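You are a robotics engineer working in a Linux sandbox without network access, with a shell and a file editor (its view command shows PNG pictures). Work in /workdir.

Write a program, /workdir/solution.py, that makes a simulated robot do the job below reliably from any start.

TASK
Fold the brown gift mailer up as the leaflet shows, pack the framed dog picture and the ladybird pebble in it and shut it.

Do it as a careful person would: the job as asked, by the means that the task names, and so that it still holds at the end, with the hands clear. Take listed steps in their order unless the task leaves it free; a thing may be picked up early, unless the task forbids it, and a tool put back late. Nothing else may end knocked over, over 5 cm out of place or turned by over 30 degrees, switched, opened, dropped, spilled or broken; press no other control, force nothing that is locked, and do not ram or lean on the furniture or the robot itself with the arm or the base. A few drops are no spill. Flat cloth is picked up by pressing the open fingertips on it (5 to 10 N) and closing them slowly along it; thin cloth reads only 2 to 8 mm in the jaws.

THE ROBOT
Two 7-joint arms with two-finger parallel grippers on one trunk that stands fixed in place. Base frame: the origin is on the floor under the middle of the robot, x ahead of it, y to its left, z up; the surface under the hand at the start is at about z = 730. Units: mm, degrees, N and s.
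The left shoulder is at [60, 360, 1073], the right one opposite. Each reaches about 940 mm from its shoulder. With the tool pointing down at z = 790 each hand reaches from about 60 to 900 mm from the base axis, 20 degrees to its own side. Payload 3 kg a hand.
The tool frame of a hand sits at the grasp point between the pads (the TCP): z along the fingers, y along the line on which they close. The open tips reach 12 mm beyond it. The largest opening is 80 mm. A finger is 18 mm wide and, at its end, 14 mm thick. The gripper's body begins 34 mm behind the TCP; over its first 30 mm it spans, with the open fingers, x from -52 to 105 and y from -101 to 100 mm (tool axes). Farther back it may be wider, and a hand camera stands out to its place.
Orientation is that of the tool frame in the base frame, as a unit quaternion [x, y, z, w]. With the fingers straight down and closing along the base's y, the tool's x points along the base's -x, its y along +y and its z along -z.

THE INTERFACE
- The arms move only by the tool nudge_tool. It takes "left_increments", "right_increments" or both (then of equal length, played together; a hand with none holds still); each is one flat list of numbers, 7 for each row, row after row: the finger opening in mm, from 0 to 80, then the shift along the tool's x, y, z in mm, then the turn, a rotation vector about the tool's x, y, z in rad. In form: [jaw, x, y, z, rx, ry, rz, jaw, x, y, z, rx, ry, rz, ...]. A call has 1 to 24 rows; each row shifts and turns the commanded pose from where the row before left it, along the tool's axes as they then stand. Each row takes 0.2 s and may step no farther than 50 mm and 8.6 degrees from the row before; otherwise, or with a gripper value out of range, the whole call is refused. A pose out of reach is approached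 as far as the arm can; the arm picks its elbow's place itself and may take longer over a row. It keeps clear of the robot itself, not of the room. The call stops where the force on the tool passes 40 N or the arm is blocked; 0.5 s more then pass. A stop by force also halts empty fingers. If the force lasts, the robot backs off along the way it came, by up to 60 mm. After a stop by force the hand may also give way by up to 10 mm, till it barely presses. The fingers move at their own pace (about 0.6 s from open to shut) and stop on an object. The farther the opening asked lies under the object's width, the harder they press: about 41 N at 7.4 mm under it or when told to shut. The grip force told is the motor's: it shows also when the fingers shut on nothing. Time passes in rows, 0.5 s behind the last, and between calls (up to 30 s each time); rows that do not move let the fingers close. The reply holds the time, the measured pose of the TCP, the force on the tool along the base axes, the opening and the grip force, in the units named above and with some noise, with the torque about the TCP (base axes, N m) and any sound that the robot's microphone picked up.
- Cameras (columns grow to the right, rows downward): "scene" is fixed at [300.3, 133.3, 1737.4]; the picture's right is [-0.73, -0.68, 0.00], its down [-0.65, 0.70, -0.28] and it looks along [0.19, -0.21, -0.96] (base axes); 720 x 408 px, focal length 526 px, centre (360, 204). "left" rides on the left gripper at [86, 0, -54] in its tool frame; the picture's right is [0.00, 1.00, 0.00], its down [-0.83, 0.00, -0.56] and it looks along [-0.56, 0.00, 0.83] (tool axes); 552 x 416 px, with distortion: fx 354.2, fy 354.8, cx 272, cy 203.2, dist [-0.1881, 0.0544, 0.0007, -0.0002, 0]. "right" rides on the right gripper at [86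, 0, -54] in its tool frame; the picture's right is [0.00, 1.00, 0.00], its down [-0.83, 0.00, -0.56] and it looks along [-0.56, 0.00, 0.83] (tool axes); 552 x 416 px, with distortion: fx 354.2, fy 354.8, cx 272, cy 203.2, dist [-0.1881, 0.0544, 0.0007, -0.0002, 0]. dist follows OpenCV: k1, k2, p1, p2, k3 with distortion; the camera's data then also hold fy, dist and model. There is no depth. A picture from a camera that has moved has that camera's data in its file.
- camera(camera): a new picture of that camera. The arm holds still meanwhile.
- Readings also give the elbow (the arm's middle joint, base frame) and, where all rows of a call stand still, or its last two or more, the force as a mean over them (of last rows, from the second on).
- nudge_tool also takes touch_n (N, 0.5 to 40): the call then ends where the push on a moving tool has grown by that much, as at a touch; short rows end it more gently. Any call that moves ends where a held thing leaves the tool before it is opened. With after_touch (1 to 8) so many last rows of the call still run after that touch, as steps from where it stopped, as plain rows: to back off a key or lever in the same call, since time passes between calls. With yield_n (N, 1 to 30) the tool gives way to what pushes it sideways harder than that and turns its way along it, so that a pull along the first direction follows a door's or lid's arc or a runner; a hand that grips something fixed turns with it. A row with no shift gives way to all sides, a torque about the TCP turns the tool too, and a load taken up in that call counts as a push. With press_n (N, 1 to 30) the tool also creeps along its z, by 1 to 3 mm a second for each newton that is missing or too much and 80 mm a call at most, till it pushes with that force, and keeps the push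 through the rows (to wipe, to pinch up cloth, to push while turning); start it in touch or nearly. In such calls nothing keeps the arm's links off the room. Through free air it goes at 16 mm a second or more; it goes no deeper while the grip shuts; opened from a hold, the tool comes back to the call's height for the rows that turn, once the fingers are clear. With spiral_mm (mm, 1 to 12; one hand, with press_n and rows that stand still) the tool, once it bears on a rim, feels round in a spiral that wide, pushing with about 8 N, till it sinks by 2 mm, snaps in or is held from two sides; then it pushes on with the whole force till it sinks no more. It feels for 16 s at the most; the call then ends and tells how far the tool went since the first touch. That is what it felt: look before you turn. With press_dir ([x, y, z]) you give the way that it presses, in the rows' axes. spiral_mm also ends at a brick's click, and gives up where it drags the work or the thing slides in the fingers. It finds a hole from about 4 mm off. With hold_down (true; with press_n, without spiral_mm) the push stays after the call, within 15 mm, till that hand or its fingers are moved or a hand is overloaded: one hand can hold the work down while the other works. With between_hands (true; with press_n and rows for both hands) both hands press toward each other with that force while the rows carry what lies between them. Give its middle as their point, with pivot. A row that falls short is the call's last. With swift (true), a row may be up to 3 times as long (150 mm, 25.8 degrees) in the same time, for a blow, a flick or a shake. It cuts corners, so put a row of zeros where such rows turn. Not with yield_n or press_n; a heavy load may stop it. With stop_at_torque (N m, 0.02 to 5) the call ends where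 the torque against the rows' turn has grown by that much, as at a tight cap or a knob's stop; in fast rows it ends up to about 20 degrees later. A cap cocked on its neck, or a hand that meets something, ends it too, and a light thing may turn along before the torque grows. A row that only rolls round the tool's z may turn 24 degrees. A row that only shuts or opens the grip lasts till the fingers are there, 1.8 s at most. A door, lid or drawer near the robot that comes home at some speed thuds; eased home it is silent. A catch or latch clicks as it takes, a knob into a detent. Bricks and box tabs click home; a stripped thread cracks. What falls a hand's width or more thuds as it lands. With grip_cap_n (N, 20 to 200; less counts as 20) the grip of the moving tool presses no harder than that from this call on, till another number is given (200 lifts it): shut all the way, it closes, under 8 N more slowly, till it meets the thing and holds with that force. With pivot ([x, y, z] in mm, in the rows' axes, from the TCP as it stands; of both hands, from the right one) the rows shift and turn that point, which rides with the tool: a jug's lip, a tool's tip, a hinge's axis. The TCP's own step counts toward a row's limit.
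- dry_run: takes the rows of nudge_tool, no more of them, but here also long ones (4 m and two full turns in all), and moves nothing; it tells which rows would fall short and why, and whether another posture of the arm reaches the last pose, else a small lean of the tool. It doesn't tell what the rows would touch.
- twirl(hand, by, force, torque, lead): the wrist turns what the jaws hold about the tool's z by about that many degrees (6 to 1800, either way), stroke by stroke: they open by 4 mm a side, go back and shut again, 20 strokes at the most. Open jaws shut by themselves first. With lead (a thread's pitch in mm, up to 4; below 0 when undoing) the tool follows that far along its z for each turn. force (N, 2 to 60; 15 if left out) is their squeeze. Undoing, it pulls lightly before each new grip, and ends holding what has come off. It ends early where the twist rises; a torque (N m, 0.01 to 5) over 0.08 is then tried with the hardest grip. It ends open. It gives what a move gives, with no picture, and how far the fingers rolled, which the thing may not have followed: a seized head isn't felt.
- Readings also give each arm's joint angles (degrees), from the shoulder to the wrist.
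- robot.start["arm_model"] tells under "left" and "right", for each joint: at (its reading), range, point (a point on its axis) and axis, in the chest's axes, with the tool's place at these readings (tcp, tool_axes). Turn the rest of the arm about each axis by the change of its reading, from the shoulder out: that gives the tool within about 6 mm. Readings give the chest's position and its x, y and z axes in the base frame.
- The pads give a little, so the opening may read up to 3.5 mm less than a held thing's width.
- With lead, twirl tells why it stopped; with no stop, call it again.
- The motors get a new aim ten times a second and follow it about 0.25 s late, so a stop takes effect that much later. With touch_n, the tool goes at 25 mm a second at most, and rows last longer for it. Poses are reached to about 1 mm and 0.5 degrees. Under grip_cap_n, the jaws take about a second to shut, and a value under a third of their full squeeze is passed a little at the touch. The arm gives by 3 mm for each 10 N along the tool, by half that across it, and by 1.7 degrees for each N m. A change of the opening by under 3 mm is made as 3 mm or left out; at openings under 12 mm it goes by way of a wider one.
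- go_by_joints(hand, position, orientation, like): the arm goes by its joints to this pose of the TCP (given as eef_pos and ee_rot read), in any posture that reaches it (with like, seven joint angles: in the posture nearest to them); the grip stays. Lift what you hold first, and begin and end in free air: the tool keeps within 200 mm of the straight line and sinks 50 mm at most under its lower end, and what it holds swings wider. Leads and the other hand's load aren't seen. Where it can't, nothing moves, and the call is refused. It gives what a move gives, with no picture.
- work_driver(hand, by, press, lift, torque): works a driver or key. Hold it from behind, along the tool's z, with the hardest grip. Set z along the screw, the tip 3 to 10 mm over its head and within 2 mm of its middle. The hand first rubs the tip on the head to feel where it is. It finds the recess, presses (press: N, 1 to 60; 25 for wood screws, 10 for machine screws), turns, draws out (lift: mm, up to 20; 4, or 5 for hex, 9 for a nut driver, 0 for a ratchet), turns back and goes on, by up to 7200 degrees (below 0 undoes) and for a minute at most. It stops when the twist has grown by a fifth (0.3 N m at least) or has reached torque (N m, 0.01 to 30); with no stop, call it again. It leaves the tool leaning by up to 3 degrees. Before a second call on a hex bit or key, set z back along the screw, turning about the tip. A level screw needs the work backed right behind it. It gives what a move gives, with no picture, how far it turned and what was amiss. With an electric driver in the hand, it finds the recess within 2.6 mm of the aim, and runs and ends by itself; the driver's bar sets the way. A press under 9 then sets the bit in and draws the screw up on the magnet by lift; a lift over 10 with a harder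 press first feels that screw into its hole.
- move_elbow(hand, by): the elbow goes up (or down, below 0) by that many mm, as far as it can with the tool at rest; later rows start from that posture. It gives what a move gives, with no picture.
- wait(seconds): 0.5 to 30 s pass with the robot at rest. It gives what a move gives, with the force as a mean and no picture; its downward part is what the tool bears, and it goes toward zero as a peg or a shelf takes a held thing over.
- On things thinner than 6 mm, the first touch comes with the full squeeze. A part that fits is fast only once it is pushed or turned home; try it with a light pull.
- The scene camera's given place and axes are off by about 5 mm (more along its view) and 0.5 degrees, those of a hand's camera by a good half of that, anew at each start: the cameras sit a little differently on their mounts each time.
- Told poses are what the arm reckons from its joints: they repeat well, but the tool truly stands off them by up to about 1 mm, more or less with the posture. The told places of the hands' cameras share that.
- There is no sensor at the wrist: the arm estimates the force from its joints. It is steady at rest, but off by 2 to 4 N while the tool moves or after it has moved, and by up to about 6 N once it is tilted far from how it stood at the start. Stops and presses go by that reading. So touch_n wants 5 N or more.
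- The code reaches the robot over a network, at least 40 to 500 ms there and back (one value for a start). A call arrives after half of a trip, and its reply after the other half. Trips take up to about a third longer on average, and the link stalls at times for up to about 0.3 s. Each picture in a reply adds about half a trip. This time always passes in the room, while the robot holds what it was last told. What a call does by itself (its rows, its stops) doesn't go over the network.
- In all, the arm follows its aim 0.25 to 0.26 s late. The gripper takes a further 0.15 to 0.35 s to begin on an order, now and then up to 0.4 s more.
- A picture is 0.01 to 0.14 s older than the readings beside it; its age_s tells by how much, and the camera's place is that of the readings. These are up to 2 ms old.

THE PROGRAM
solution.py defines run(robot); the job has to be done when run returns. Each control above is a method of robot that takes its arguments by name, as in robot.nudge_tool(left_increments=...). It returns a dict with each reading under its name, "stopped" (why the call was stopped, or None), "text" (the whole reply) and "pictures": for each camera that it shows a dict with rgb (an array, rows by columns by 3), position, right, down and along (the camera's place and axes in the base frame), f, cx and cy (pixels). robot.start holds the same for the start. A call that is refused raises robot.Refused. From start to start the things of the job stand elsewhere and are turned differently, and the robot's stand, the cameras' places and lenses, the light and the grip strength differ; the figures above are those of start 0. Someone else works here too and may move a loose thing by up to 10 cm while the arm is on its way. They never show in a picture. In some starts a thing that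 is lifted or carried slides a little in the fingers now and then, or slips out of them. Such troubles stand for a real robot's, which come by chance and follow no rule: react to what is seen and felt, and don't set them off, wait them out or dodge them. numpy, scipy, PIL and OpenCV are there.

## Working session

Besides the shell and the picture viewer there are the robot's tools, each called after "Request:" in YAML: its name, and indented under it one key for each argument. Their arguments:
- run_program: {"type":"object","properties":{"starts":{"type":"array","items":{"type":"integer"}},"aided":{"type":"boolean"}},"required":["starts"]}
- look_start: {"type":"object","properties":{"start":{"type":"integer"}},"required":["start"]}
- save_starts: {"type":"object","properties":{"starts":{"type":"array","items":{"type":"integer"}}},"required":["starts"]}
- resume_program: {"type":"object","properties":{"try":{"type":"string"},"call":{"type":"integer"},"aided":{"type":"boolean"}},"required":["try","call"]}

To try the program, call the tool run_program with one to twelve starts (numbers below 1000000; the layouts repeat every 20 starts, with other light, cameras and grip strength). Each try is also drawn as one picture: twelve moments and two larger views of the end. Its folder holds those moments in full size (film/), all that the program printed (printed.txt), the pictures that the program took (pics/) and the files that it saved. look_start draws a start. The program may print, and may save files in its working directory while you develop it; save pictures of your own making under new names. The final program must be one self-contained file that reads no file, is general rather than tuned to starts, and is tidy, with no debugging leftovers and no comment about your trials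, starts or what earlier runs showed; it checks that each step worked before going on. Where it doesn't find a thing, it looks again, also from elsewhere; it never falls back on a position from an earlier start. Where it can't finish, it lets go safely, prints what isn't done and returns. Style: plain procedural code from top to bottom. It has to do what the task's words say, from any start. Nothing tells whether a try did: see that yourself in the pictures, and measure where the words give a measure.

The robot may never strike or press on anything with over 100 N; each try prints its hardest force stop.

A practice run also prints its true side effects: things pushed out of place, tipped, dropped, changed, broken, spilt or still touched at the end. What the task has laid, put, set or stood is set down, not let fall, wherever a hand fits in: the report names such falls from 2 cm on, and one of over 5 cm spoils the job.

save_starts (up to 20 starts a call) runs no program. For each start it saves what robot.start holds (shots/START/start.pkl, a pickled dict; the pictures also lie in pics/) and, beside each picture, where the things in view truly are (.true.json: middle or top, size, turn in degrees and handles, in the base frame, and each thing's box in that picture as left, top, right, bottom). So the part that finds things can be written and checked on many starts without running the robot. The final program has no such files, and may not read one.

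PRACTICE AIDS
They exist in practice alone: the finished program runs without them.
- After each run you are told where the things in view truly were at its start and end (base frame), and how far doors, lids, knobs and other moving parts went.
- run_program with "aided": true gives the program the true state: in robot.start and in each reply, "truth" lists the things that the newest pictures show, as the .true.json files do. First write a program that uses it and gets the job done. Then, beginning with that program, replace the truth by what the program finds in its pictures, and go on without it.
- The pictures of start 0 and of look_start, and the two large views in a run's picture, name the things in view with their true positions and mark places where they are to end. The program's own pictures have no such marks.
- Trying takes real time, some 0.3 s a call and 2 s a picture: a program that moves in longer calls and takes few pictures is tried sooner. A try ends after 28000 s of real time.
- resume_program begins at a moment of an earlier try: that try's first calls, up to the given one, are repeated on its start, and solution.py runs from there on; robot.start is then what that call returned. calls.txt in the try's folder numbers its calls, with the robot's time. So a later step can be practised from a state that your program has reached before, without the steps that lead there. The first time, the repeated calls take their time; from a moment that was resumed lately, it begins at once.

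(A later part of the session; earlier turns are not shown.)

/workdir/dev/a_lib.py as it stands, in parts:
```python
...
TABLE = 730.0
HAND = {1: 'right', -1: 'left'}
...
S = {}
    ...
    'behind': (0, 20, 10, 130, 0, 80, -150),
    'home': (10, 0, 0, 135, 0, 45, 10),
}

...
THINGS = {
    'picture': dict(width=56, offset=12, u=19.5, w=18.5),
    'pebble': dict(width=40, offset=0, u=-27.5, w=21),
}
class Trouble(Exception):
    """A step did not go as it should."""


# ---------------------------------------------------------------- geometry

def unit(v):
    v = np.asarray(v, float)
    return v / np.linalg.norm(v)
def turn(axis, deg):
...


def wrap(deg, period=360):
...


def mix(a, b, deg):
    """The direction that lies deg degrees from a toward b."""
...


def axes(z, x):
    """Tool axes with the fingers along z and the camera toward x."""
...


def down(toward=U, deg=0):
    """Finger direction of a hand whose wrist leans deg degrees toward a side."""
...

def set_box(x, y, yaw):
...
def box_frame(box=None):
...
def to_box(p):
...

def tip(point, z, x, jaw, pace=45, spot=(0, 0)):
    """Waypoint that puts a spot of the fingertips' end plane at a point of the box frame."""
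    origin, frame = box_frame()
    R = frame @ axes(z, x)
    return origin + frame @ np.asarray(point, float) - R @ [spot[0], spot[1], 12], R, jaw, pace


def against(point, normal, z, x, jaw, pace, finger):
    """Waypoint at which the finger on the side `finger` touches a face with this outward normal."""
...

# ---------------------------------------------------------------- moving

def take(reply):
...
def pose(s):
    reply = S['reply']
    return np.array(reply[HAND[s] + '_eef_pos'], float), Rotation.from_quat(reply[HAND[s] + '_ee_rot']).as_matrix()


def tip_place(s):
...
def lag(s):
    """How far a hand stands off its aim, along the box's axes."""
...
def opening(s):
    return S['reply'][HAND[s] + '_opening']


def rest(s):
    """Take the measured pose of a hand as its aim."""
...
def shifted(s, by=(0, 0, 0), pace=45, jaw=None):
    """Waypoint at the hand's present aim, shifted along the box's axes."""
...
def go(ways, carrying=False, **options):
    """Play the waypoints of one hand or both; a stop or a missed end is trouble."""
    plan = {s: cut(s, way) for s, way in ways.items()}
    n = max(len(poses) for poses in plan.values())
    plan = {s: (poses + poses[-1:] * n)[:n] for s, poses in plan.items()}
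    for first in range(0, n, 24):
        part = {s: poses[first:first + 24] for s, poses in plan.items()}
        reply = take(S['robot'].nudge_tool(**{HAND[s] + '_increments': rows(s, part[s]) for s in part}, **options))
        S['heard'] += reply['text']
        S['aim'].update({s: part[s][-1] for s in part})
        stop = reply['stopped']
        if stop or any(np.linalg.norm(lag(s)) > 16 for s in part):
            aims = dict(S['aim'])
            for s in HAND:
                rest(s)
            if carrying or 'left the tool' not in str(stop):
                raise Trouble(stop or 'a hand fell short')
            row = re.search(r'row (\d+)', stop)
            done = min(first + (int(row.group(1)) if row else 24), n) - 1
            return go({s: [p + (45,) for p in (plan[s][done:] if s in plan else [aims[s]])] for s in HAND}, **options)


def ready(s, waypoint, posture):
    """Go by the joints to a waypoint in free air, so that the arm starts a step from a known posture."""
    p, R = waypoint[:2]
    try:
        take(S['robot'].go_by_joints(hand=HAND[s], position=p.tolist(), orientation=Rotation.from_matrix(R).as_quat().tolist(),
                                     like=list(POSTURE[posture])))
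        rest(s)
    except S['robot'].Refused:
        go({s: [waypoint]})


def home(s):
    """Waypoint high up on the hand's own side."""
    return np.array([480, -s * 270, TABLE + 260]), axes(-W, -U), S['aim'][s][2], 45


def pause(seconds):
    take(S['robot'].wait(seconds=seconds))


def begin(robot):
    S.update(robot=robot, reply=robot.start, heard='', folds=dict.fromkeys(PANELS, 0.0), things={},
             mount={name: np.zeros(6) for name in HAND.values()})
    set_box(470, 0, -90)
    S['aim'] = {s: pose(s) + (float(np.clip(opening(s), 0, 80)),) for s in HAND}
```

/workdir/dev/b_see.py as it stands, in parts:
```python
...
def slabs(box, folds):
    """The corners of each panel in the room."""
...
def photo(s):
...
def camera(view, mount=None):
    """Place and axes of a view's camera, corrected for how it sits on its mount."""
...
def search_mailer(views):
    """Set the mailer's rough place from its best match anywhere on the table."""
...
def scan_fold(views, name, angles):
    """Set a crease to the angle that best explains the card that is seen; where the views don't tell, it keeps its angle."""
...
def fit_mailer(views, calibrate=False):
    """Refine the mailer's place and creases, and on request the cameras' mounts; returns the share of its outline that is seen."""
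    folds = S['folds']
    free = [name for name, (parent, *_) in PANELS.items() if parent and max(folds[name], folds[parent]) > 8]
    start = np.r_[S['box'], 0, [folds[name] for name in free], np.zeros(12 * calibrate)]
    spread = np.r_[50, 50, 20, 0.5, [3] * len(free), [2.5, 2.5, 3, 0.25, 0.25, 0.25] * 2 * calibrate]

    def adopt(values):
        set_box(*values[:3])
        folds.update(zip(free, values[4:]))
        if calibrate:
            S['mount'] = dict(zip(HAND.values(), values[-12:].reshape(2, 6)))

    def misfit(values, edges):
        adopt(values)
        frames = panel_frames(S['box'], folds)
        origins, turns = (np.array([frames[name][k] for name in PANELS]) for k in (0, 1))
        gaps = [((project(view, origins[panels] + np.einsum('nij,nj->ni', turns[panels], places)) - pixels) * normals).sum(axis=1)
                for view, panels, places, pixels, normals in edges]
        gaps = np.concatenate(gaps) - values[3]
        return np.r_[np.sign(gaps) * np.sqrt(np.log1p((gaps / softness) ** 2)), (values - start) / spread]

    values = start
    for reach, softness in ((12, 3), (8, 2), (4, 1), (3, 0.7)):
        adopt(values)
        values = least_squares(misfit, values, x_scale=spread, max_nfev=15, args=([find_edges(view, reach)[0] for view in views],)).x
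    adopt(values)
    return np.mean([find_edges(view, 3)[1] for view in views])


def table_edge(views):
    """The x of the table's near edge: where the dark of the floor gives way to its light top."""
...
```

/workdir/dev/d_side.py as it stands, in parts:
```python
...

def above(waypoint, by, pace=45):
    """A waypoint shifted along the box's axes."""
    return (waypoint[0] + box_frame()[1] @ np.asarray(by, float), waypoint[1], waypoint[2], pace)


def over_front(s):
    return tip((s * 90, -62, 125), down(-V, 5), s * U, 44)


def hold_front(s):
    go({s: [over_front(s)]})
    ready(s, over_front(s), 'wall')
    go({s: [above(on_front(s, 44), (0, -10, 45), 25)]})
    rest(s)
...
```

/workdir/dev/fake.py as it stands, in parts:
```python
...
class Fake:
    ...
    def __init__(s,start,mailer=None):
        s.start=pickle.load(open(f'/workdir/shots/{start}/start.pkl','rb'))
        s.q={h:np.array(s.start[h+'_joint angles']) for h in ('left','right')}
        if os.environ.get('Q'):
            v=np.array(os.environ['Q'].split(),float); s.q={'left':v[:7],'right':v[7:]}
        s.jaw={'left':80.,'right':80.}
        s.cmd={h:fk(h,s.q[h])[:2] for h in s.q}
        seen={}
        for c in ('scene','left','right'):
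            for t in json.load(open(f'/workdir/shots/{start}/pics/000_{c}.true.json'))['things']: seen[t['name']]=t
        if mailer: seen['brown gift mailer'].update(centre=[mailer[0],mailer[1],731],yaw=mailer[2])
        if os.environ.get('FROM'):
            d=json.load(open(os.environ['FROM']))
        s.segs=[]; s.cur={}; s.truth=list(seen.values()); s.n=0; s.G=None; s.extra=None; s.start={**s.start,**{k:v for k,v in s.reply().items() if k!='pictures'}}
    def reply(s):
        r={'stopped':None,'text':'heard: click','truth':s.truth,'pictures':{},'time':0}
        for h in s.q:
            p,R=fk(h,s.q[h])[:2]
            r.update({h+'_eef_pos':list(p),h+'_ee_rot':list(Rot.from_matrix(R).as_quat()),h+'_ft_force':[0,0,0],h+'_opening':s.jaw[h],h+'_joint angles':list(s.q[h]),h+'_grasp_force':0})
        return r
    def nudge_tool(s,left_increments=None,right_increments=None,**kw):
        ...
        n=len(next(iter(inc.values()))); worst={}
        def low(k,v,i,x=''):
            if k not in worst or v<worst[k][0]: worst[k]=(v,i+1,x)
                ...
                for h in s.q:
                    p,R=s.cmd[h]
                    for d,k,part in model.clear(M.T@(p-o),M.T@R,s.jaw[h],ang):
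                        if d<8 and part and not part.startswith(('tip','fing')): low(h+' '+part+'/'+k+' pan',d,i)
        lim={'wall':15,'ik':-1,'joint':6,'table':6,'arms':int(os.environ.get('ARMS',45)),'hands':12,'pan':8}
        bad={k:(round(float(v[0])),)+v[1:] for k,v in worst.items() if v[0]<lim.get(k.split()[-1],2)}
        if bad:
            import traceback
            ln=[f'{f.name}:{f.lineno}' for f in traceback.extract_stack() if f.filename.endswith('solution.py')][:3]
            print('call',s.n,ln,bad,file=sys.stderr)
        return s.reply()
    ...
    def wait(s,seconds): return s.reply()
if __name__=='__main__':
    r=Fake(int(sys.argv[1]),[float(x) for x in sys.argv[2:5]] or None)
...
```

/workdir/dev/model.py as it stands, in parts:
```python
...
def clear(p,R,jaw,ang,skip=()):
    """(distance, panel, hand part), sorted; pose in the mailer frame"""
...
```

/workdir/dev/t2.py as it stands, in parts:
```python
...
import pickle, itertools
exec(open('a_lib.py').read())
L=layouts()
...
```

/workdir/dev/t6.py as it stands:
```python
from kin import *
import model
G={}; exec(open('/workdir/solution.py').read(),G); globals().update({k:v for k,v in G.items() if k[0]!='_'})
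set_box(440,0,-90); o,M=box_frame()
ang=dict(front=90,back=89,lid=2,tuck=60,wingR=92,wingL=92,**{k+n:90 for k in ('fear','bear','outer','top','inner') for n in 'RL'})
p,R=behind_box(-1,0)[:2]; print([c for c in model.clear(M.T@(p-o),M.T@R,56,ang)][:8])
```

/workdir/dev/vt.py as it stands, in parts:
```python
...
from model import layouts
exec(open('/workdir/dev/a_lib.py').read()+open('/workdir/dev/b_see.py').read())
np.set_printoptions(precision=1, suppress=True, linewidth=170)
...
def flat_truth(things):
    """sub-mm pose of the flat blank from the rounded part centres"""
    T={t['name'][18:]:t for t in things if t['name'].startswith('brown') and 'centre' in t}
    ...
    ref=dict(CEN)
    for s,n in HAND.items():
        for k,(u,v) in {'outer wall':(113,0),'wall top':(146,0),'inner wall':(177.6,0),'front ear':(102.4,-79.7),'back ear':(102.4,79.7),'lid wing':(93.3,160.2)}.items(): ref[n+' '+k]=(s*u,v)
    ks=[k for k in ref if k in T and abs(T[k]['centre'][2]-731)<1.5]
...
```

```bash
cd /workdir/dev; mkdir -p old/v1; cp *.py old/v1/; python3 - <<'E'
s=open('a_lib.py').read()
s=s.replace('''def tip(point, z, x, jaw, pace=45, spot=(0, 0)):
    """Waypoint that puts a spot of the fingertips' end plane at a point of the box frame."""
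    origin, frame = box_frame()
''','''def tip(point, z, x, jaw, pace=45, spot=(0, 0), box=None):
    """Waypoint (place, axes, opening, mm a row) that puts a spot of the fingertips' end plane at a point of the box frame."""
    origin, frame = box_frame(box)
''')
s=s.replace('''# ---------------------------------------------------------------- moving
''','''def above(waypoint, by, pace=45):
    """A waypoint shifted along the box's axes."""
    return waypoint[0] + box_frame()[1] @ np.asarray(by, float), waypoint[1], waypoint[2], pace


def sweep(hinge, flat, up, radius, angles, z, x, jaw, finger, pace=23):
    """Waypoints that push a flap round its hinge, from the direction flat toward up."""
    normals = [mix(flat, up, a - 90) for a in angles]
    return [against(hinge + radius * mix(flat, up, a) + 1.5 * n, n, z, x, jaw, pace, finger) for a, n in zip(angles, normals)]


# ---------------------------------------------------------------- moving
''')
s=s.replace('''    """A step did not go as it should."""
''','''    """A step did not go as it should."""


def require(condition, complaint):
    if not condition:
        raise Trouble(complaint)
''')
a=s.index('def home(s)'); b=s.index('def pause')
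s=s[:a]+s[b:]
s=s.replace("    'home': (10, 0, 0, 135, 0, 45, 10),\n","    'look': (20, -14, -8, 135, -2, 50, -74),\n    'tuck': (0, 45, 12, 100, 60, 80, -80),\n")
s=s.replace('''        rest(s)
    except S['robot'].Refused:
        go({s: [waypoint]})
''','''    except S['robot'].Refused:
        return go({s: [waypoint]})
    rest(s)
    require(not S['reply']['stopped'], S['reply']['stopped'])
''')
s=s.replace("things={},\n","locked=set(), things={}, lifted={},\n")
open('a_lib.py','w').write(s)
s=open('b_see.py').read()
s=s.replace("if parent and max(folds[name], folds[parent]) > 8]","if parent and max(folds[name], folds[parent]) > 8 and name not in S['locked']]")
open('b_see.py','w').write(s)
E
cat > c_look.py <<'E'


# ---------------------------------------------------------------- looking

def lookout(s, back=0, up=0):
    """Waypoint from which a hand's camera sees the mailer from that hand's side."""
    x, y, _ = S['box']
    return tip((s * 225, back, 320 + up), down(s * U, 8), s * U, 80, box=(np.clip(x, 440, 540), np.clip(y, -50, 50), -90))


def retire(*hands):
    """Take empty hands up and outward, and on to their lookouts."""
    for s in hands:
        p, R, jaw = S['aim'][s]
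        if np.linalg.norm(p - lookout(s)[0]) > 120 or np.trace(R.T @ lookout(s)[1]) < 2.9:
            high = np.array([p[0], p[1], max(p[2], TABLE + 170)])
            out = np.array([max(p[0], 420), -s * max(-s * p[1], 220), max(p[2], TABLE + 230)])
            go({s: [(high, R, jaw, 45), (out, R, 80, 45)]})
            ready(s, lookout(s), 'look')
    go({s: [lookout(s)] for s in hands})


def match_mailer(views, scans):
    """Fit the mailer to the views, first where it should be and then anywhere; tells whether it was found."""
    box, folds = S['box'].copy(), dict(S['folds'])
    for searches in (0, 2):
        for _ in range(searches):
            search_mailer(views)
        share = fit_mailer(views)
        for name, angles in scans.items():
            scan_fold(views, name, angles)
        if (fit_mailer(views) if scans else share) > 0.5:
            return True
        S.update(box=box.copy(), folds=dict(folds))
    return False


def locate(hands=(1, -1), scans=None):
    """Measure the mailer's place, and the creases in scans among their possible angles, with the cameras of these hands."""
    retire(*hands)
    for back, up in ((0, 0), (90, 40), (-40, 80)):
        if up:
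            go({s: [lookout(s, back, up)] for s in hands})
        views = [photo(s) for s in hands]
        if match_mailer(views, scans or {}):
            return views
    raise Trouble('the mailer is not to be seen in the shape that it should have')


def check_fold(name, expected, least, hands=(1, -1), angles=range(0, 121, 6)):
    S['folds'][name] = expected
    locate(hands, {name: angles})
    require(S['folds'][name] > least, 'the %s panel stands at only %.0f degrees' % (name, S['folds'][name]))


def survey():
    """Find the flat mailer, the table's edge and the things; two turns of each hand also tell how its camera sits."""
    for x, w in ((410, 290), (500, 360), (390, 400)):
        go({s: [tip((s * 170, 0, w), -W, -V, 80, box=(x, 0, -90))] for s in HAND})
        views = [photo(s) for s in HAND]
        go({s: [lookout(s, 30, w - 290)] for s in HAND})
        views += [photo(s) for s in HAND]
        search_mailer(views)
        if fit_mailer(views, calibrate=True) > 0.6:
            S.update(edge=table_edge(views), things={name: find_thing(views, name) for name in THINGS})
            return
    raise Trouble('the flat mailer is not to be seen')


def seek(name):
    """Look for a thing over both halves of the table."""
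    for x, out, w in ((430, 280, 300), (520, 170, 300), (400, 380, 260), (560, 330, 240)):
        go({s: [shifted(s, (0, 0, max(0, w - tip_place(s)[2]))), tip((s * out, 0, w), -W, -V, 80, box=(x, 0, -90))] for s in HAND})
        S['things'][name] = find_thing([photo(s) for s in HAND], name)
        if S['things'][name] is not None:
            return retire(*HAND)
    raise Trouble('the %s is not to be seen' % name)


# ---------------------------------------------------------------- carrying the things

def on_thing(s, name, place, w, jaw, pace=45):
    """Waypoint with the jaws across a thing that lies at this place."""
    camera_side = U * np.sign(turn(W, place[2] + 90)[:, 0] @ mix(-V, s * U, 35))
    return tip(THINGS[name]['offset'] * camera_side + w * W, -W, camera_side, jaw, pace, box=place)


def carrier(name):
    if S['things'][name] is None:
        seek(name)
    return 1 if S['things'][name][1] < 0 else -1


def pick(name):
    """Grip a thing across its width and lift it a little; returns the hand that holds it."""
    for _ in range(4):
        s, place = carrier(name), S['things'][name]
        go({s: [on_thing(s, name, place, 130, 80), on_thing(s, name, place, 85, 80, 25)]})
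        seen = S['things'][name] = find_thing([photo(s)], name)
        if seen is not None and np.linalg.norm(seen[:2] - place[:2]) < 15:
            break
    else:
        raise Trouble('the %s is not where it was seen' % name)
    go({s: [on_thing(s, name, seen, 40, 80, 20)]})
    rest(s)
    go({s: [on_thing(s, name, seen, 4.5, 80, 10), on_thing(s, name, seen, 4.5, 0)]})
    S['lifted'][s] = pose(s)[0][2]
    go({s: [shifted(s), shifted(s, 12 * W, 6)]}, carrying=True)
    require(abs(opening(s) - THINGS[name]['width']) < 5, 'the %s is not gripped squarely' % name)
    return s


def free_place(s, name):
    """A place far out on the hand's side of the table that is clear of the blank and of the other thing."""
    origin, frame = box_frame()
    taken = np.vstack([*slabs(S['box'], S['folds']), *[origin + frame @ (u, -175, 0) for u in (-50, 50)]])[:, :2]
    taken = np.vstack([taken, *[place[:2] for other, place in S['things'].items() if other != name and place is not None]])
    places = [np.array([S['edge'] + back, -s * out, 0]) for out in (395, 430) for back in (180, 230, 130)]
    return max(places, key=lambda place: min(np.linalg.norm(taken - place[:2], axis=1).min(), 95))


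def set_aside(name):
    """Move a thing out of the room that the folding needs."""
    carrier(name)
    if abs(S['things'][name][1]) > 375:
        return
    s = pick(name)
    place = free_place(s, name)
    go({s: [on_thing(s, name, place, 18, 0, 15), on_thing(s, name, place, 4.5, 0, 4)]}, carrying=True)
    S['lifted'].clear()
    go({s: [on_thing(s, name, place, 4.5, 80)] * 4 + [on_thing(s, name, place, 85, 80, 25)]})
    S['things'][name] = find_thing([photo(s)], name)
    retire(s)
    require(S['things'][name] is not None and abs(S['things'][name][1]) > 375, 'the %s is not where it was put' % name)
E
cat > d_fold.py <<'E'


# ---------------------------------------------------------------- the front and back walls

def press(point, z, x, jaw):
    """Waypoints that set both fingertips on flat card and press on it with about 20 N."""
    R = axes(z, x)
    low = (8 * np.sign(-R[2, 0]) if abs(R[2, 0]) > 0.05 else 0, 0)
    return [tip(point + w * W, z, x, jaw, pace, low) for w, pace in ((90, 45), (12, 25), (5, 5), (-5.5, 2))]


def front_hand():
    """The hand that is best placed for the front wall, and the end of that wall which lies toward it."""
    skew = wrap(S['box'][2] + 90)
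    s = int(np.sign(skew)) if abs(skew) > 25 else 1 if S['box'][1] > 0 else -1
    return s, s if abs(skew) < 90 else -s


def lift_front(s, end):
    """Feel for the edge of the flat front wall; returns the waypoints that raise it by the finger's friction."""
    def finger(reach, w, pace, lean=-2):
        return against((end * 50, -51.5 - reach, w), -V, down(-V, lean), end * U, 60, pace, V)

    go({s: [finger(29, 60, 45), finger(29, 14, 20)]})
    rest(s)
    go({s: [finger(29, 6, 4), finger(29, 0, 1.5)]})
    floor = lag(s)[2] - 3
    require(-2.6 < floor < 3, 'the front wall is not felt under the finger')
    go({s: [finger(29, floor + 8, 5), finger(67, floor + 8, 14), finger(67, floor + 3, 3),
            finger(65, floor + 0.7, 1.5), finger(56, floor + 0.7, 1.5)]})
    edge = -lag(s)[1] - 3
    way = [finger(56.5 + edge, floor - 0.6, 2)]
    for a in (0, 1, 3, 7, 12, *range(18, 79, 6)):
        w = 59 * np.sin(np.radians(a))
        lean = np.interp(w, [15, 40], [-2, 12])
        push = np.interp(a + lean, [-2, 13, 44, 72], [4, 5, 4.25, 0])
        depth = np.interp(a + lean, [40, 72], [0, 10])
        reach = edge + 59 * np.cos(np.radians(a)) - push - depth * np.sin(np.radians(lean))
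        way.append(finger(reach, floor - 0.3 + w - depth, 23, lean))
    return way


def fold_front():
    """Crease the front wall well past upright while the other hand holds the base down."""
    locate(scans={'front': range(0, 91, 6)})
    if S['folds']['front'] > 58:
        return
    for _ in range(3):
        s, end = front_hand()
        box = S['box'].copy()
        hold = press((-end * 35, 30, 0), down(V, 30), -V, 70)
        go({s: [against((end * 50, -95, 100), -V, -W, end * U, 60, 45, V)]})
        go({-s: [above(hold[0], 60 * W), hold[0]]})
        if not match_mailer([photo(s)], {}):
            locate()
        if np.abs(S['box'] - box).max() < 6:
            break
        retire(*HAND)
    hold = press((-end * 35, 30, 0), down(V, 30), -V, 70)
    go({-s: hold})
    hinge, start = np.array([end * 50, -51.5, 1.5]), S['folds']['front']
    if start < 20:
        way = lift_front(s, end)
    else:
        way = sweep(hinge, -V, W, 53, np.linspace(start - 8, 80, 6), down(-V, 12), end * U, 60, V)
        way = [above(way[0], (0, -25, 60)), above(way[0], -25 * V, 20)] + way
    go({s: way + sweep(hinge, -V, W, 48, (90, 100, 110, 120, 128, 134), down(-V, 12), end * U, 60, V)})
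    pause(12)
    go({s: [shifted(s, (0, -20, 25), 12), shifted(s, (0, -45, 50), 20), shifted(s, (0, -45, 110))]})
    go({-s: [above(hold[1], 0 * W, 6), hold[0]]})
    check_fold('front', 75, 58, (-s, s))


def pinch(end, jaw=0, pace=45, up=0, lean=0, back=0):
    """Waypoint with the jaws astride the upright front wall, which is raised by up and leans forward."""
    z = down(-V, lean)
    return tip(end * 40 * U + (back - 51.5) * V + (1.5 + up) * W - 22.5 * z, z, end * U, jaw, pace)


def holds_card(s):
    return 1.2 < opening(s) < 5.5


def grab_front(s, end):
    go({s: [pinch(end, 60, 45, 130, back=-8), pinch(end, 60, 30, 50, back=-8)]})
    rest(s)
    go({s: [pinch(end, 60, 15, back=-8), pinch(end, 60), pinch(end)]})
    go({s: [pinch(end)]})
    require(holds_card(s), 'the front wall is not between the fingers')


def work_place():
    """Where the mailer is in easy reach of both hands; the flat blank stays near the edge, clear of what stands at the back."""
    x = max(440, S['edge'] + 90)
    return np.array([x if S['folds']['back'] > 50 else min(x, S['edge'] + 150), 0, -90])


def place_mailer():
    """Draw the mailer to the work place by its front wall."""
    for _ in range(5):
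        start = S['box'].copy()
        change = work_place() - start
        change[2] = wrap(change[2])
        if np.abs(change[:2]).max() < 10 and abs(change[2]) < 3:
            return
        strokes = np.ceil(abs(change[2]) / 75)
        change[2] /= max(strokes, 1)
        s, end = front_hand()
        grab_front(s, end)
        way = []
        for part in np.linspace(0, 1, 9):
            set_box(*start + part * change)
            way.append(pinch(end, 0, 12, 1))
        go({s: way + [pinch(end)] + [pinch(end, 60)] * 4 + [pinch(end, 60, 20, 50, back=-8), pinch(end, 60, 45, 130, back=-8)]})
        locate((s, -s), {'front': range(60, 91, 5)})
    raise Trouble('the mailer does not stay at the work place')


def on_tuck(s, crease, a, jaw=0, pace=50, aside=0):
    """Waypoint with the jaws astride the side of the tuck flap, the lid rising at a degrees from the back crease."""
    along = mix(V, W, min(a, 105))
    z = -mix(s * U, along, 30)
    ahead = mix(V, W, min(a, 105) + 90) * (jaw / 2 if a > 105 else 0)
    return tip(crease + 180 * mix(V, W, a) + ahead + s * 52 * U + (12 - aside) * z, z, -along, jaw, pace)


def fold_back(s=1):
    """Lift the blank so that the hand s can take the tuck flap, and crease the back wall with the lid as a lever."""
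    locate(scans={'back': range(0, 91, 6)})
    if S['folds']['back'] > 60:
        return
    place_mailer()
    front, back = -51.5 * V + 1.5 * W, 51.5 * V + 1.5 * W
    tilts = np.linspace(-19, 22, 16)
    creases = [211 * V + w * W - 180 * mix(V, W, t) for t, w in zip(tilts, np.linspace(146, 107.5, 16))]
    edges = [crease - 103 * mix(V, W, t) - front for crease, t in zip(creases, tilts)]
    carry = [pinch(-s, 0, 50, edge[2], lean, edge[1]) for edge, lean in zip(edges, np.linspace(25, 12, 16))]
    ready(s, above(on_tuck(s, creases[0], tilts[0], 80, 45, 90), 50 * W), 'tuck')
    go({s: [on_tuck(s, creases[0], tilts[0], 80, 45, 70)]})
    grab_front(-s, -s)
    S['lifted'][-s] = pose(-s)[0][2]
    go({-s: [carry[0][:3] + (15,)]}, carrying=True)
    pause(1)
    go({s: [on_tuck(s, creases[0], tilts[0], 80, 15), on_tuck(s, creases[0], tilts[0])]})
    go({s: [shifted(s)]})
    require(holds_card(s) and holds_card(-s), 'the blank is not held by its front wall and its tuck flap')
    go({-s: carry[1:] + [pinch(-s, 60, lean=12)], s: [on_tuck(s, crease, t) for crease, t in zip(creases[1:], tilts[1:])]})
    S['lifted'].clear()

    z = down(-V, 10)
    tilts = np.linspace(22, 0, 10)
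    hold = [tip(front - s * 45 * U + 46 * mix(V, W, t) + 1.5 * W, z, -V, 70, 50, (8, 0)) for t in tilts]
    creases = [front + 103 * mix(V, W, t) for t in tilts]
    go({-s: [pinch(-s, 60, 20, 80, 12), tip((-s * 45, -9, 100), z, -V, 70), tip((-s * 45, -9, 30), z, -V, 70, 15)]})
    go({-s: hold + press((-s * 45, -5.5, 0), z, -V, 70)[3:],
        s: [on_tuck(s, crease, np.degrees(np.arcsin((107.5 - crease[2]) / 180))) for crease in creases]})
    go({s: [on_tuck(s, back, a) for a in (*range(40, 76, 5), *range(70, 39, -5))]})
    require(holds_card(s), 'the tuck flap has left the fingers')

    hold = press((-s * 175, 0, 0), down(-s * U, 20), -s * U, 60)
    go({-s: [shifted(-s, (0, -10, 90), 25)] + hold})
    go({s: [on_tuck(s, back, a, 0 if a <= 105 else 30) for a in range(45, 146, 5)]})
    pause(12)
    go({s: [on_tuck(s, back, a, 30) for a in range(140, 79, -5)] + [on_tuck(s, back, 80, 80)]})
    go({s: [on_tuck(s, back, 80, 80, 20, 90)]})
    go({-s: [above(hold[1], 0 * W, 6), hold[0]]})
    check_fold('back', 80, 60)
E
cat > e_side.py <<'E'


# ---------------------------------------------------------------- the ears and the side walls

def on_front(s, jaw=0, pace=45, lift=0):
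    """Waypoint with the jaws astride the front wall near its end, the hand leaning out of the other's way."""
    up = mix(-V, W, 88.5)
    return tip(s * 54 * U - 51.5 * V + (1.5 + lift) * W + 39 * up, -mix(up, s * U, 22), s * U, jaw, pace)


def over_front(s):
    return tip((s * 90, -62, 125), down(-V, 5), s * U, 44)


def hold_front(s):
    """Hold the mailer down by its front wall, and see with the other hand where that has left it."""
    go({s: [over_front(s)]})
    ready(s, over_front(s), 'wall')
    go({s: [above(on_front(s, 44), (0, -10, 45), 25)]})
    rest(s)
    go({s: [above(on_front(s, 44), (0, -8, 0), 15), on_front(s, 44), on_front(s)]})
    go({s: [on_front(s, 0, 2, -4)]})
    require(holds_card(s), 'the front wall is not between the fingers')
    S['folds']['front'] = 88.5
    locate([-s])


def drop_front(s):
    go({s: [shifted(s, 4 * W, 3)] + [shifted(s, 4 * W, jaw=44)] * 4 + [above(on_front(s, 44), (0, -10, 45), 20), over_front(s),
                                                                      tip((s * 230, -30, 150), -W, s * U, 44)]})


def round_ear(s, end, fold, wall, height, z, x, jaw, finger):
    """Waypoint at which a finger pushes an ear of the front (end -1) or back (end 1) wall round its crease."""
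    up, inward = mix(end * V, W, wall), mix(end * V, W, wall + 90)
    return sweep(s * 80 * U + end * 51.5 * V + 1.5 * W + height * up, s * U, inward, 37, [fold], z, x, jaw, finger, 14)[0]


def fold_front_ear(s):
    way = [round_ear(s, -1, fold, 88.5, 24, -W, -V, 80, -s * U) for fold in range(-40, 161, 20)]
    ready(s, above(way[0], 100 * W), 'side')
    go({s: [above(way[0], 30 * W)]})
    rest(s)
    go({s: way})
    pause(3)
    go({s: [shifted(s, (0, 18, 8), 10), shifted(s, (0, 18, 70), 25), shifted(s, (s * 80, 0, 110))]})


def fold_back_ear(s):
    """The hand first reaches in low, under the lid's wing, and then finishes the fold from above."""
    wall = np.clip(S['folds']['back'], 74, 82)
    way = [round_ear(s, 1, fold, wall + 8 * np.cos(np.radians(fold)), 19, down(s * U, 50), W, np.interp(fold, [0, 60], [56, 14]), V)
           for fold in range(-36, 97, 12)]
    go({s: [above(way[0], (s * 70, -30, 70)), above(way[0], (s * 45, 0, 5), 30)]})
    rest(s)
    go({s: way})
    pause(3)
    go({s: [shifted(s, (s * 80, 0, 10), 20), shifted(s, (s * 110, -10, 70))]})
    way = [round_ear(s, 1, fold, 80 + 13 * np.cos(np.radians(fold)), 30, down(-V, 14), -V, 80, -s * U) for fold in range(40, 161, 12)]
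    go({s: [tip((s * 220, 10, 80), -W, -V, 80), above(way[0], (s * 30, 0, 5), 30)]})
    rest(s)
    go({s: way})
    pause(3)
    go({s: [shifted(s, (0, -22, 12), 10), shifted(s, (0, -35, 70), 25), tip((s * 190, -10, 150), -W, -V, 80)]})


def fold_ears(s):
    ears = [HAND[s] + ' front ear', HAND[s] + ' back ear']
    locate()
    place_mailer()
    hold_front(-s)
    fold_front_ear(s)
    fold_back_ear(s)
    drop_front(-s)
    S['folds'].update(dict.fromkeys(ears, 92.0), front=80.0)
    locate(scans={'back': range(55, 91, 5), 'front': range(65, 91, 5), **dict.fromkeys(ears, range(0, 91, 10))})
    require(min(S['folds'][ear] for ear in ears) > 65, 'an ear on the %s still stands out' % HAND[s])


def under_side(s, a, pace=23):
    """Waypoint with the outer finger's pad under the end of the side panel, raised by a degrees."""
    z = down(s * U, np.interp(a, [50, 85], [33, 5]))
    return sweep(s * 83 * U - 14 * V + 1.5 * W, s * U, W, 113, [a], z, -V, np.interp(a, [25, 55], [80, 20]), s * U, pace)[0]


def behind_side(s, a):
    """Waypoint with the inner finger's back against the end of the side panel, raised by a degrees."""
    z = down(s * U, np.interp(a, [45, 85], [20, 0]))
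    return against(s * 83 * U - 14 * V + 1.5 * W + 125.5 * mix(s * U, W, a) + 11 * z, s * U, z, -V, 80, 23, -s * U)


def over_side(s, fold, jaw):
    """Waypoint with the inner finger on the inner wall, which is folded over the upright outer wall."""
    crease = s * 83 * U + np.interp(fold, [90, 120], [-14, -1]) * V + 60.5 * W + 7 * mix(W, -s * U, fold / 2)
    radius = 42 + 6 * np.clip(4 * np.cos(np.radians(fold)), -1, 1)
    return sweep(crease, W, -s * U, radius, [fold], -W, -V, jaw, -s * U, 8)[0]


def astride_side(s, jaw, w, pace=4):
    """Waypoint with the jaws astride the side wall, the outer finger at its outer face."""
    return tip((s * (84.7 - jaw / 2), -1, w), -W, -V, jaw, pace)


def raise_side(s, lift):
    """While the other hand lifts the mailer, slip a finger under the side panel, and crease that upward."""
    first, held = under_side(s, 6), S['aim'][-s]
    ready(s, above(first, (s * 25, 0, 110)), 'side')
    S['lifted'][-s] = pose(-s)[0][2]
    go({-s: [above(held, (lift + 4) * W, 12)], s: [above(first, (s * 25, 0, 70)), above(first, (s * 25, 0, 10), 25)]}, carrying=True)
    rest(s)
    go({s: [above(first, (s * 12, 0, 0), 6), under_side(s, 6, 6)]}, carrying=True)
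    go({-s: [above(held, 14 * W, 12), above(held, 0 * W, 3)]}, carrying=True)
    S['lifted'].clear()
    require(holds_card(-s), 'the front wall has left the fingers')
    go({s: [under_side(s, a) for a in (*range(10, 89, 6), *range(80, 31, -8))] + [above(under_side(s, 32), (s * 30, 0, -5), 15)]})
    go({s: [shifted(s, (s * 20, 0, 110), jaw=80)]})


def right_back(s):
    """Push the back wall upright again by the top of the lid."""
    way = sweep(s * 45 * U + 51.5 * V + 1.5 * W, V, W, 174, range(54, 95, 5), -W, -V, 0, U)
    go({s: [shifted(s, (0, 0, 240 - tip_place(s)[2])), tip((s * 90, 170, 240), -W, -V, 0), above(way[0], (0, 15, 20))] + way
        + [way[-1], way[-4], above(way[-5], (0, 10, 70), 25), tip((s * 240, 20, 240), -W, -V, 80)]})
    S['folds']['back'] = 81.0


def close_side(s):
    """Stand the outer wall up, roll the inner wall over the ears and press its tab into the slot."""
    first = behind_side(s, 34)
    ready(s, above(first, (s * 40, 0, 100)), 'side')
    go({s: [above(first, (s * 40, 0, 0), 25)]})
    rest(s)
    way = [behind_side(s, a) for a in range(34, 91, 8)] + [over_side(s, fold, 80) for fold in range(10, 121, 10)]
    way += [over_side(s, 120, jaw) for jaw in (70, 60, 50, 42, 42)]
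    way += [astride_side(s, jaw, w) for jaw, w in ((39, 35), (36, 25), (32, 21), (32, 21))]
    S['heard'] = ''
    go({s: way})
    go({s: [astride_side(s, jaw, w, 0.5) for jaw, w in ((26, 22), (20, 23.5), (16, 25), (12.5, 26.5), (9.4, 28))]})
    for jaw in (9.4, 9.2, 9.7, 9.0, 9.4):
        go({s: [astride_side(s, 13, 19.5, 2)] * 2 + [astride_side(s, jaw, 19.5)] * 5 + [astride_side(s, jaw, 10, 1.5)] * 4})
        if 'click' in S['heard']:
            break
    go({s: [astride_side(s, 9.4, 19.5, 3)] + [tip((s * 80, -1, 20), -W, -V, 40)] * 2
        + [tip((s * 84, -12, 90), -W, -V, 40, 15), tip((s * 190, -10, 150), -W, -V, 80)]})
    require('click' in S['heard'], 'the tab of the %s side did not click into its slot' % HAND[s])


def fold_side(s):
    outer, top, inner = (HAND[s] + part for part in (' outer', ' top', ' inner'))
    first = not S['locked']
    locate(scans={outer: range(0, 91, 6)})
    place_mailer()
    hold_front(-s)
    if S['folds'][outer] < 36:
        raise_side(s, 60 if first else 40)
        if first:
            right_back(s)
        check_fold(outer, 46, 36, [s], range(0, 91, 6))
    close_side(s)
    walls = dict.fromkeys([outer, top, inner, HAND[s] + ' front ear', HAND[s] + ' back ear', 'front', 'back'], 89.5)
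    S['folds'].update(walls)
    S['locked'].update(walls)
    drop_front(-s)
E
cat > f_pack.py <<'E'


# ---------------------------------------------------------------- packing

def pack(name):
    width, u, w = (THINGS[name][key] for key in ('width', 'u', 'w'))
    locate()
    s = pick(name)
    out = max(0, 240 - s * tip_place(s)[0])
    go({s: [shifted(s, (s * out, 0, 15), 20), tip((s * 240, -10, 45), -W, -V, 0, 25), tip((s * 160, -10, 85), -W, -V, 0, 25)]},
       carrying=True)
    photo(s)
    S['lifted'][s] = TABLE + w + 12
    go({s: [tip((u, -10, 85), -W, -V, 0, 25), tip((u, -10, 30), -W, -V, 0, 14), tip((u, -10, w), -W, -V, 0, 4)]}, carrying=True)
    S['lifted'].clear()
    u -= np.sign(u) * 2.5
    go({s: [tip((u, -10, w), -W, -V, width + 6)] * 5 + [tip((u, -12, 90), -W, -V, width + 6, 15), tip((u, 0, 130), -W, -V, 80)]})
    S['things'][name] = find_thing([photo(s)], name, 3)
    go({s: [tip((s * 230, -12, 140), -W, -V, 80)]})


# ---------------------------------------------------------------- shutting

def on_rim(s, w, pace=45):
    """Waypoint with both fingertips on the front wall's upper edge."""
    return tip((s * 24, -52.5, w), down(-V, 8), -V, 70, pace)


def hold_rim(s):
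    ready(s, tip((s * 200, -40, 130), -W, -V, 70), 'side')
    go({s: [on_rim(s, 100), on_rim(s, 70, 15)]})
    rest(s)
    go({s: [on_rim(s, 62, 4), on_rim(s, 53, 2)]})
    require(3.5 < lag(s)[2] < 11, 'the fingers do not bear on the front wall')


def leave_rim(s):
    go({s: [on_rim(s, 63, 3), on_rim(s, 100, 20), tip((s * 230, -50, 130), -W, -V, 70)]})


def by_tuck(s, fold, jaw=0, pace=6, aside=0):
    """Waypoint with the jaws astride the side of the tuck flap, which is folded forward from the upright lid."""
    along = mix(W, -V, fold)
    z = -mix(s * U, along, 11)
    return tip(50.5 * V + 159.5 * W + 31 * along + s * (48 + aside) * U, z, along, jaw, pace)


def fold_tuck(s=1):
    locate(scans={'tuck': range(0, 91, 6)})
    start = S['folds']['tuck']
    if start > 45:
        return
    hold_rim(-s)
    ready(s, by_tuck(s, 2, 60, 45, 170), 'level')
    go({s: [by_tuck(s, start, 60, 45, 90), by_tuck(s, start, 60, 45, 45)]})
    rest(s)
    go({s: [by_tuck(s, start, 60, 15), by_tuck(s, start)]})
    go({s: [shifted(s)]})
    require(holds_card(s), 'the tuck flap is not between the fingers')
    go({s: [by_tuck(s, fold) for fold in np.linspace(start, 110, 19)]})
    pause(4)
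    go({s: [by_tuck(s, fold) for fold in range(104, 61, -6)] + [by_tuck(s, 62, 40)] * 4
        + [by_tuck(s, 62, 40, 15, 45), by_tuck(s, 30, 60, 45, 110), by_tuck(s, 2, 60, 45, 170)]})
    leave_rim(-s)
    check_fold('tuck', 60, 45)


def by_wing(s, fold, jaw=60, pace=14):
    """Waypoint at which the front finger of a level hand pushes a wing round its crease."""
    return sweep(s * 72 * U + 51.5 * V + 108 * W, s * U, -V, 38, [fold], -s * U, W, jaw, -V, pace)[0]


def astride_wing(s, jaw, pace=5):
    """Waypoint with the jaws round the lid and its folded wing."""
    return tip((s * 35, 53 - jaw / 2, 108), -s * U, W, jaw, pace)


def fold_wing(s):
    locate()
    hold_rim(-s)
    first = by_wing(s, -20)
    ready(s, above(first, (s * 110, 0, 80)), 'level')
    go({s: [above(first, (s * 70, 0, 30)), above(first, (s * 30, 0, 0), 25)]})
    rest(s)
    go({s: [by_wing(s, fold) for fold in range(-20, 141, 10)]})
    go({s: [by_wing(s, 140, jaw) for jaw in (52, 44, 36, 30, 30)] + [astride_wing(s, jaw) for jaw in (26, 22, 18, 14, 14)]})
    pause(3)
    go({s: [astride_wing(s, jaw) for jaw in (18, 22, 22, 22)] + [above(astride_wing(s, 22), (s * 55, 0, 0), 8),
                                                                above(astride_wing(s, 22), (s * 170, 0, 60))]})
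    leave_rim(-s)
    check_fold(HAND[s] + ' wing', 95, 75)


def behind_box(s, gap, w=42, u=0, pace=45):
    """Waypoint with both fingertips behind the back wall, the wrist leaning back and to its own side."""
    z = -mix(mix(W, s * U, 28), V, 40)
    return tip((s * u, 53.5 + gap, w), z, V, 56, pace, (-9, 0))


def on_lid(s, point, pace=8):
    """Waypoint with the shut fingers' rear corner at a point, turned so that the palm reaches over the lid."""
    return tip(np.asarray(point) - s * 22 * U, -W, mix(-V, s * U, 30), 0, pace, (-8, -s * 12))


def shut_lid(s=1):
    """Draw the lid down by the tuck flap, guide that inside the front wall and press the lid home, against the other hand."""
    locate(scans={'lid': range(0, 91, 6), 'tuck': range(40, 101, 6)})
    start = S['folds']['lid']
    way = []
    for lid, tuck in ((3, min(S['folds']['tuck'], 80)), (8, 85), (20, 94), (42, 96), (50, 104), (56, 111), (61, 110), (65, 107)):
        lid = max(lid, min(start, 50))
        way.append(on_lid(s, 52.5 * V + 60.5 * W + 99.5 * mix(W, -V, lid) + 40 * mix(W, -V, lid + tuck)
                          + 1.5 * mix(W, -V, lid + tuck - 90)))
    ready(-s, behind_box(-s, 25, 150, 200), 'behind')
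    ready(s, tip((s * 150, -60, 240), -W, mix(-V, s * U, 30), 0), 'side')
    go({s: [tip((s * 10, -60, 215), -W, mix(-V, s * U, 30), 0), above(way[0], 35 * W), above(way[0], 8 * W, 15)]})
    rest(s)
    go({s: way[:4]})
    go({-s: [behind_box(-s, 25, 70, 80), behind_box(-s, 20)]})
    rest(-s)
    go({-s: [behind_box(-s, 0, pace=5)]})
    go({s: way[4:] + [on_lid(s, (0, -56, 62), 4), on_lid(s, (0, -57, 52), 4), on_lid(s, (0, -65, 22), 5), on_lid(s, (0, -65, 13), 2)]})
    pause(3)
    go({s: [on_lid(s, (0, -67, 25), 3), on_lid(s, (0, -75, 110), 20), tip((s * 200, -40, 160), -W, -V, 80)]})
    go({-s: [behind_box(-s, 20, pace=8), behind_box(-s, 25, 130, 60), behind_box(-s, 25, 150, 200)]})
    S['folds'].update(lid=90.0, tuck=90.0)
    locate(scans={'lid': range(0, 91, 3), 'tuck': range(40, 101, 6)})
    require(S['folds']['lid'] > 84 and S['folds']['tuck'] > 75, 'the lid is not shut')
E
cat > g_run.py <<'E'


# ---------------------------------------------------------------- the job

def let_go():
    """Set down what is lifted, open the fingers and back away."""
    for s, z in S['lifted'].items():
        drop = pose(s)[0][2] - z
        if opening(s) > 1.2 and drop > 2:
            try:
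                go({s: [shifted(s, -drop * W, 10)]}, touch_n=8)
            except Trouble:
                pass
    S['lifted'].clear()
    for s in HAND:
        p, R = pose(s)
        if p[2] < TABLE + 260:
            rest(s)
            jaw = min(80, max(opening(s) + 10, 30))
            for waypoints in ([(p + W, R, jaw, 45)] * 4 + [(p - 60 * R[:, 2], R, jaw, 12)], [(p - 60 * R[:, 2] + 70 * W, R, jaw, 20)]):
                try:
                    go({s: waypoints})
                except Trouble:
                    pass


def steps():
    return [('find the mailer', survey),
            *[('move the %s aside' % name, set_aside, name) for name in THINGS],
            ('fold the front wall', fold_front),
            ('fold the back wall', fold_back),
            *[('fold the %s ears' % HAND[s], fold_ears, s) for s in (1, -1)],
            *[('lock the %s side' % HAND[s], fold_side, s) for s in (-1, 1)],
            *[('pack the %s' % name, pack, name) for name in THINGS],
            ('fold the tuck flap', fold_tuck),
            *[('fold the %s wing' % HAND[s], fold_wing, s) for s in (1, -1)],
            ('shut the lid', shut_lid)]


def run(robot):
    begin(robot)
    left = steps()
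    tries = 0
    while left and tries < 4:
        what, step, *arguments = left[0]
        try:
            step(*arguments)
            left, tries = left[1:], 0
        except Trouble as trouble:
            print('Could not %s: %s' % (what, trouble))
            let_go()
            tries += 1
    print('Not done: ' + ', '.join(step[0] for step in left) if left else 'The mailer is folded, packed and shut.')
E
cat > z_dev.py <<'E'


# ================================================================ development wrapper
import pickle, traceback, time as _time
np.set_printoptions(precision=1, suppress=True, linewidth=200)
LOG=[]; TRACE=open('trace.txt','w'); DEV=dict(first=0,last=99,tries=2,setup=None)
def _truth_of(r):
    t=r.get('truth') or []
    return t.get('things',t) if isinstance(t,dict) else t
def _short(n): return n.replace('brown gift mailer ','').replace('left ','L').replace('right ','R').replace('lid wing','wing').replace('wall top','top').replace(' wall','').replace(' flap','').replace(' ','')
def _tstr(t):
    T={x['name']:x for x in t}; m=T.get('brown gift mailer')
    return ('T%s y%.0f t%d '%([int(v) for v in m['centre']],m['yaw'],m['tilt']) if m else 'T? ')+' '.join('%s=%.0f'%(_short(n),x['now']) for n,x in sorted(T.items()) if 'now' in x and abs(x['now'])>2.5)+''.join(' %s%s/%.0f/%s'%(k,[int(v) for v in x['centre']],x['yaw'],x.get('tilt')) for n,x in T.items() for k in ('dog','pebble') if k in n)
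def _where(): return '>'.join('%s:%d'%(f.name,f.lineno) for f in traceback.extract_stack() if f.filename.endswith('solution.py') and f.name not in ('run','_where','call','_run','<module>','go','locate_','note'))
def note(*a): print(*a,file=TRACE,flush=True)
class Spy:
    def __init__(s,r): s.r=r; s.Refused=r.Refused; s.start=r.start; s.n=0; s.truth=[]
    def __getattr__(s,k):
        def call(**kw):
            s.n+=1
            try: r=getattr(s.r,k)(**kw)
            except s.Refused as e: note('#%d'%s.n,k,_where(),'REFUSED',str(e)[:300]); raise
            if k=='camera':
                s.truth=_truth_of(r)
                LOG.append(dict(n=s.n,cam=kw['camera'],truth=s.truth,where=_where(),**{q:pickle.loads(pickle.dumps(S[q])) for q in ('box','folds','locked','mount','things')},**{q:S['reply'][q] for q in S['reply'] if q=='time' or 'eef' in q or 'ee_rot' in q or 'opening' in q}))
                pickle.dump(LOG,open('log.pkl','wb')); note('#%d'%s.n,'cam',kw['camera'],_where(),_tstr(s.truth))
            else:
                M=box_frame()[1]; hs=[h for h in (1,-1) if HAND[h]+'_increments' in kw or kw.get('hand')==HAND[h]]; out=''
                for h in hs:
                    n=HAND[h]; p=np.array(r[n+'_eef_pos']); R=Rotation.from_quat(r[n+'_ee_rot']).as_matrix()
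                    out+=' |%s tip%s F%s o%.1f g%.0f q%s'%(n[0],to_box(p+12*R[:,2]),np.round(M.T@r[n+'_ft_force']).astype(int),r[n+'_opening'],r[n+'_grasp_force'],np.round(r[n+'_joint angles']).astype(int))
                snd=[l[l.index('heard'):][:60] for l in r['text'].split('\n') if 'heard' in l]
                note('#%d'%s.n,'t%.0f'%r['time'],k[:5],_where(),re.sub(r'\s+',' ',out),'STOP '+r['stopped'][:140] if r['stopped'] else '',*snd,'||',_tstr(_truth_of(r)) if _truth_of(r) else '')
            return r
        return call
_fit=fit_mailer
def fit_mailer(views,calibrate=False):
    q=_fit(views,calibrate)
    note('   fit %.2f'%q,S['box'],' '.join('%s=%.0f'%(_short(n),a) for n,a in S['folds'].items() if abs(a)>2.5 and n not in S['locked']),S['mount'] if calibrate else '')
    return q
_find=find_thing
def find_thing(views,name,floor=0):
    p=_find(views,name,floor); note('   thing',name,p); return p
def run(robot):
    begin(robot); S['robot']=spy=Spy(robot)
    if DEV['setup']: DEV['setup']()
    for k,(what,step,*arguments) in enumerate(steps()):
        if not DEV['first']<=k<=DEV['last']: continue
        note('==',k,what,'from call',spy.n); pickle.dump({q:S[q] for q in S if q not in ('robot','reply','aim')},open('state%d.pkl'%k,'wb'))
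        for tries in range(DEV['tries']):
            try: step(*arguments); break
            except Trouble as e:
                msg=['TROUBLE',k,what,'call',spy.n,str(e)[:130],[f'{f.name}:{f.lineno}' for f in traceback.extract_tb(e.__traceback__)][1:-1]]
                print(*msg); note(*msg); spy.camera(camera='scene'); let_go()
        else: print('GAVE UP'); return
    print('END t',S['reply']['time']); spy.camera(camera='scene')
E
cat > mk.sh <<'E'
#!/bin/bash
# mk.sh [extra files]: build the development solution;  mk.sh final: the final one
cd /workdir/dev; F="a_lib.py b_see.py c_look.py d_fold.py e_side.py f_pack.py g_run.py"
if [ "$1" = final ]; then cat $F > ../solution.py; else cat $F z_dev.py "$@" > ../solution.py; fi
E
rm c_fold.py d_side.py e_pack.py r2.py t2.py t3.py t4.py t5.py t6.py
python3 - <<'E'
s=open('fake.py').read()
a=s.index("if __name__")
s=s[:a]+'''EDGE={**dict.fromkeys((2,5,8,9,18,19),240),**dict.fromkeys((0,1,3,7,11,12,13,15,17),290),**dict.fromkeys((4,10,16),340),6:395,14:395}
if __name__=='__main__':
    k=int(sys.argv[1]); r=Fake(k); first,last=[int(v) for v in os.environ.get('STEPS','0 99').split()]
    src=''.join(open(f).read() for f in 'a_lib.py b_see.py c_look.py d_fold.py e_side.py f_pack.py g_run.py'.split())
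    open('/workdir/tmp/fake_solution.py','w').write(src)
    G={}; exec(compile(src,'solution.py','exec'),G); r.G=G; S=G['S']; T={t['name']:t for t in r.truth}
    m=T['brown gift mailer']; M=[float(x) for x in sys.argv[2:5]] or [*m['centre'][:2],m['yaw']]
    def thing(views,name,floor=0):
        if S.get('put') is not None: return S.pop('put')
        if name in S['things']: return S['things'][name]
        t=[x for n,x in T.items() if name in n][0]; return np.array([*t['centre'][:2],t['yaw']])
    fp=G['free_place']
    def free_place(s,name): S['put']=fp(s,name); return S['put']
    G.update(photo=lambda s:None,search_mailer=lambda v:G['set_box'](*M),fit_mailer=lambda *a,**k:1,scan_fold=lambda *a:None,table_edge=lambda v:EDGE[k],find_thing=thing,require=lambda *a:None,free_place=free_place)
    G['begin'](r); done=G['steps']()
    if first:
        S['edge']=EDGE[k]; S['things']={n:np.array([EDGE[k]+180,y,0.]) for n,y in (('picture',-395),('pebble',395))}
        S['folds'].update(front=75*(first>3),back=80*(first>4)); G['set_box'](*(G['work_place']() if first>4 else M))
        if first>7: S['locked'].add('front')
    for i,(what,step,*arg) in enumerate(done):
        if first<=i<=last:
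            try: step(*arg)
            except G['Trouble'] as e: print('TROUBLE',what,e); break
    pickle.dump(r.segs,open('/workdir/tmp/segs_%s.pkl'%k,'wb'))
    print('start',k,'calls',r.n,'rows',r.rows)
'''
s=s.replace("s.segs=[];","s.rows=0; s.segs=[];").replace("        def low(k,v,i,x=''):","        s.rows+=n\n        def low(k,v,i,x=''):").replace("endswith('solution.py')][:3]","endswith('solution.py') and f.name!='go'][:3]")
open('fake.py','w').write(s)
E
time python3 fake.py 13
```

```text
start 13 calls 257 rows 1664call 18 ['set_aside:621', 'retire:506'] {'wall': (-5, 4, '')}
call 29 ['fold_front:691'] {'arms': (37, 7, '')}
call 30 ['fold_front:692'] {'arms': (37, 1, '')}
call 33 ['fold_front:693', 'check_fold:540', 'locate:528'] {'wall': (10, 6, '')}
call 56 ['fold_back:783'] {'wall': (-17, 15, '')}
call 61 ['fold_back:788'] {'wall': (-17, 5, '')}
call 62 ['fold_back:789', 'check_fold:540', 'locate:528'] {'wall': (-17, 1, '')}
call 63 wall -17.16177856989259
call 64 ['fold_back:789', 'check_fold:540', 'locate:528'] {'wall': (-91, 4, '')}
call 134 ['fold_side:948', 'close_side:926'] {'arms': (32, 15, ''), 'hands': (7, 17, 'Lbody-Rblock')}
call 135 ['fold_side:948', 'close_side:927'] {'arms': (35, 1, ''), 'hands': (7, 12, 'Lbody-Rblock')}
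call 136 ['fold_side:948', 'close_side:927'] {'arms': (42, 1, ''), 'hands': (9, 1, 'Lbody-Rblock')}
call 137 ['fold_side:948', 'close_side:929'] {'arms': (42, 5, ''), 'hands': (8, 5, 'Lbody-Rblock')}
call 138 ['fold_side:948', 'close_side:932'] {'arms': (43, 7, ''), 'hands': (9, 7, 'Lbody-Rblock')}
call 163 ['fold_side:948', 'close_side:926'] {'arms': (32, 15, ''), 'hands': (7, 17, 'Lblock-Rbody')}
call 164 ['fold_side:948', 'close_side:927'] {'arms': (35, 1, ''), 'hands': (7, 12, 'Lblock-Rbody')}
call 165 ['fold_side:948', 'close_side:927'] {'arms': (42, 1, ''), 'hands': (9, 1, 'Lblock-Rbody')}
call 166 ['fold_side:948', 'close_side:929'] {'arms': (42, 5, ''), 'hands': (8, 5, 'Lblock-Rbody')}
call 167 ['fold_side:948', 'close_side:932'] {'arms': (43, 7, ''), 'hands': (9, 7, 'Lblock-Rbody')}
call 203 ['fold_tuck:1012'] {'hands': (12, 19, 'Lbody-Rbody')}
call 204 ['fold_tuck:1012'] {'hands': (10, 13, 'Lbody-Rcamera')}
call 205 ['fold_tuck:1014'] {'hands': (10, 4, 'Lbody-Rcamera')}
call 219 ['fold_wing:1038'] {'hands': (4, 7, 'Lbody-Rbody')}
call 220 ['fold_wing:1040'] {'hands': (4, 1, 'Lbody-Rbody')}
call 234 ['fold_wing:1038'] {'hands': (4, 7, 'Lbody-Rbody')}
call 235 ['fold_wing:1040'] {'hands': (4, 1, 'Lbody-Rbody')}

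real	0m13.679s
user	0m13.491s
sys	0m0.113s
```

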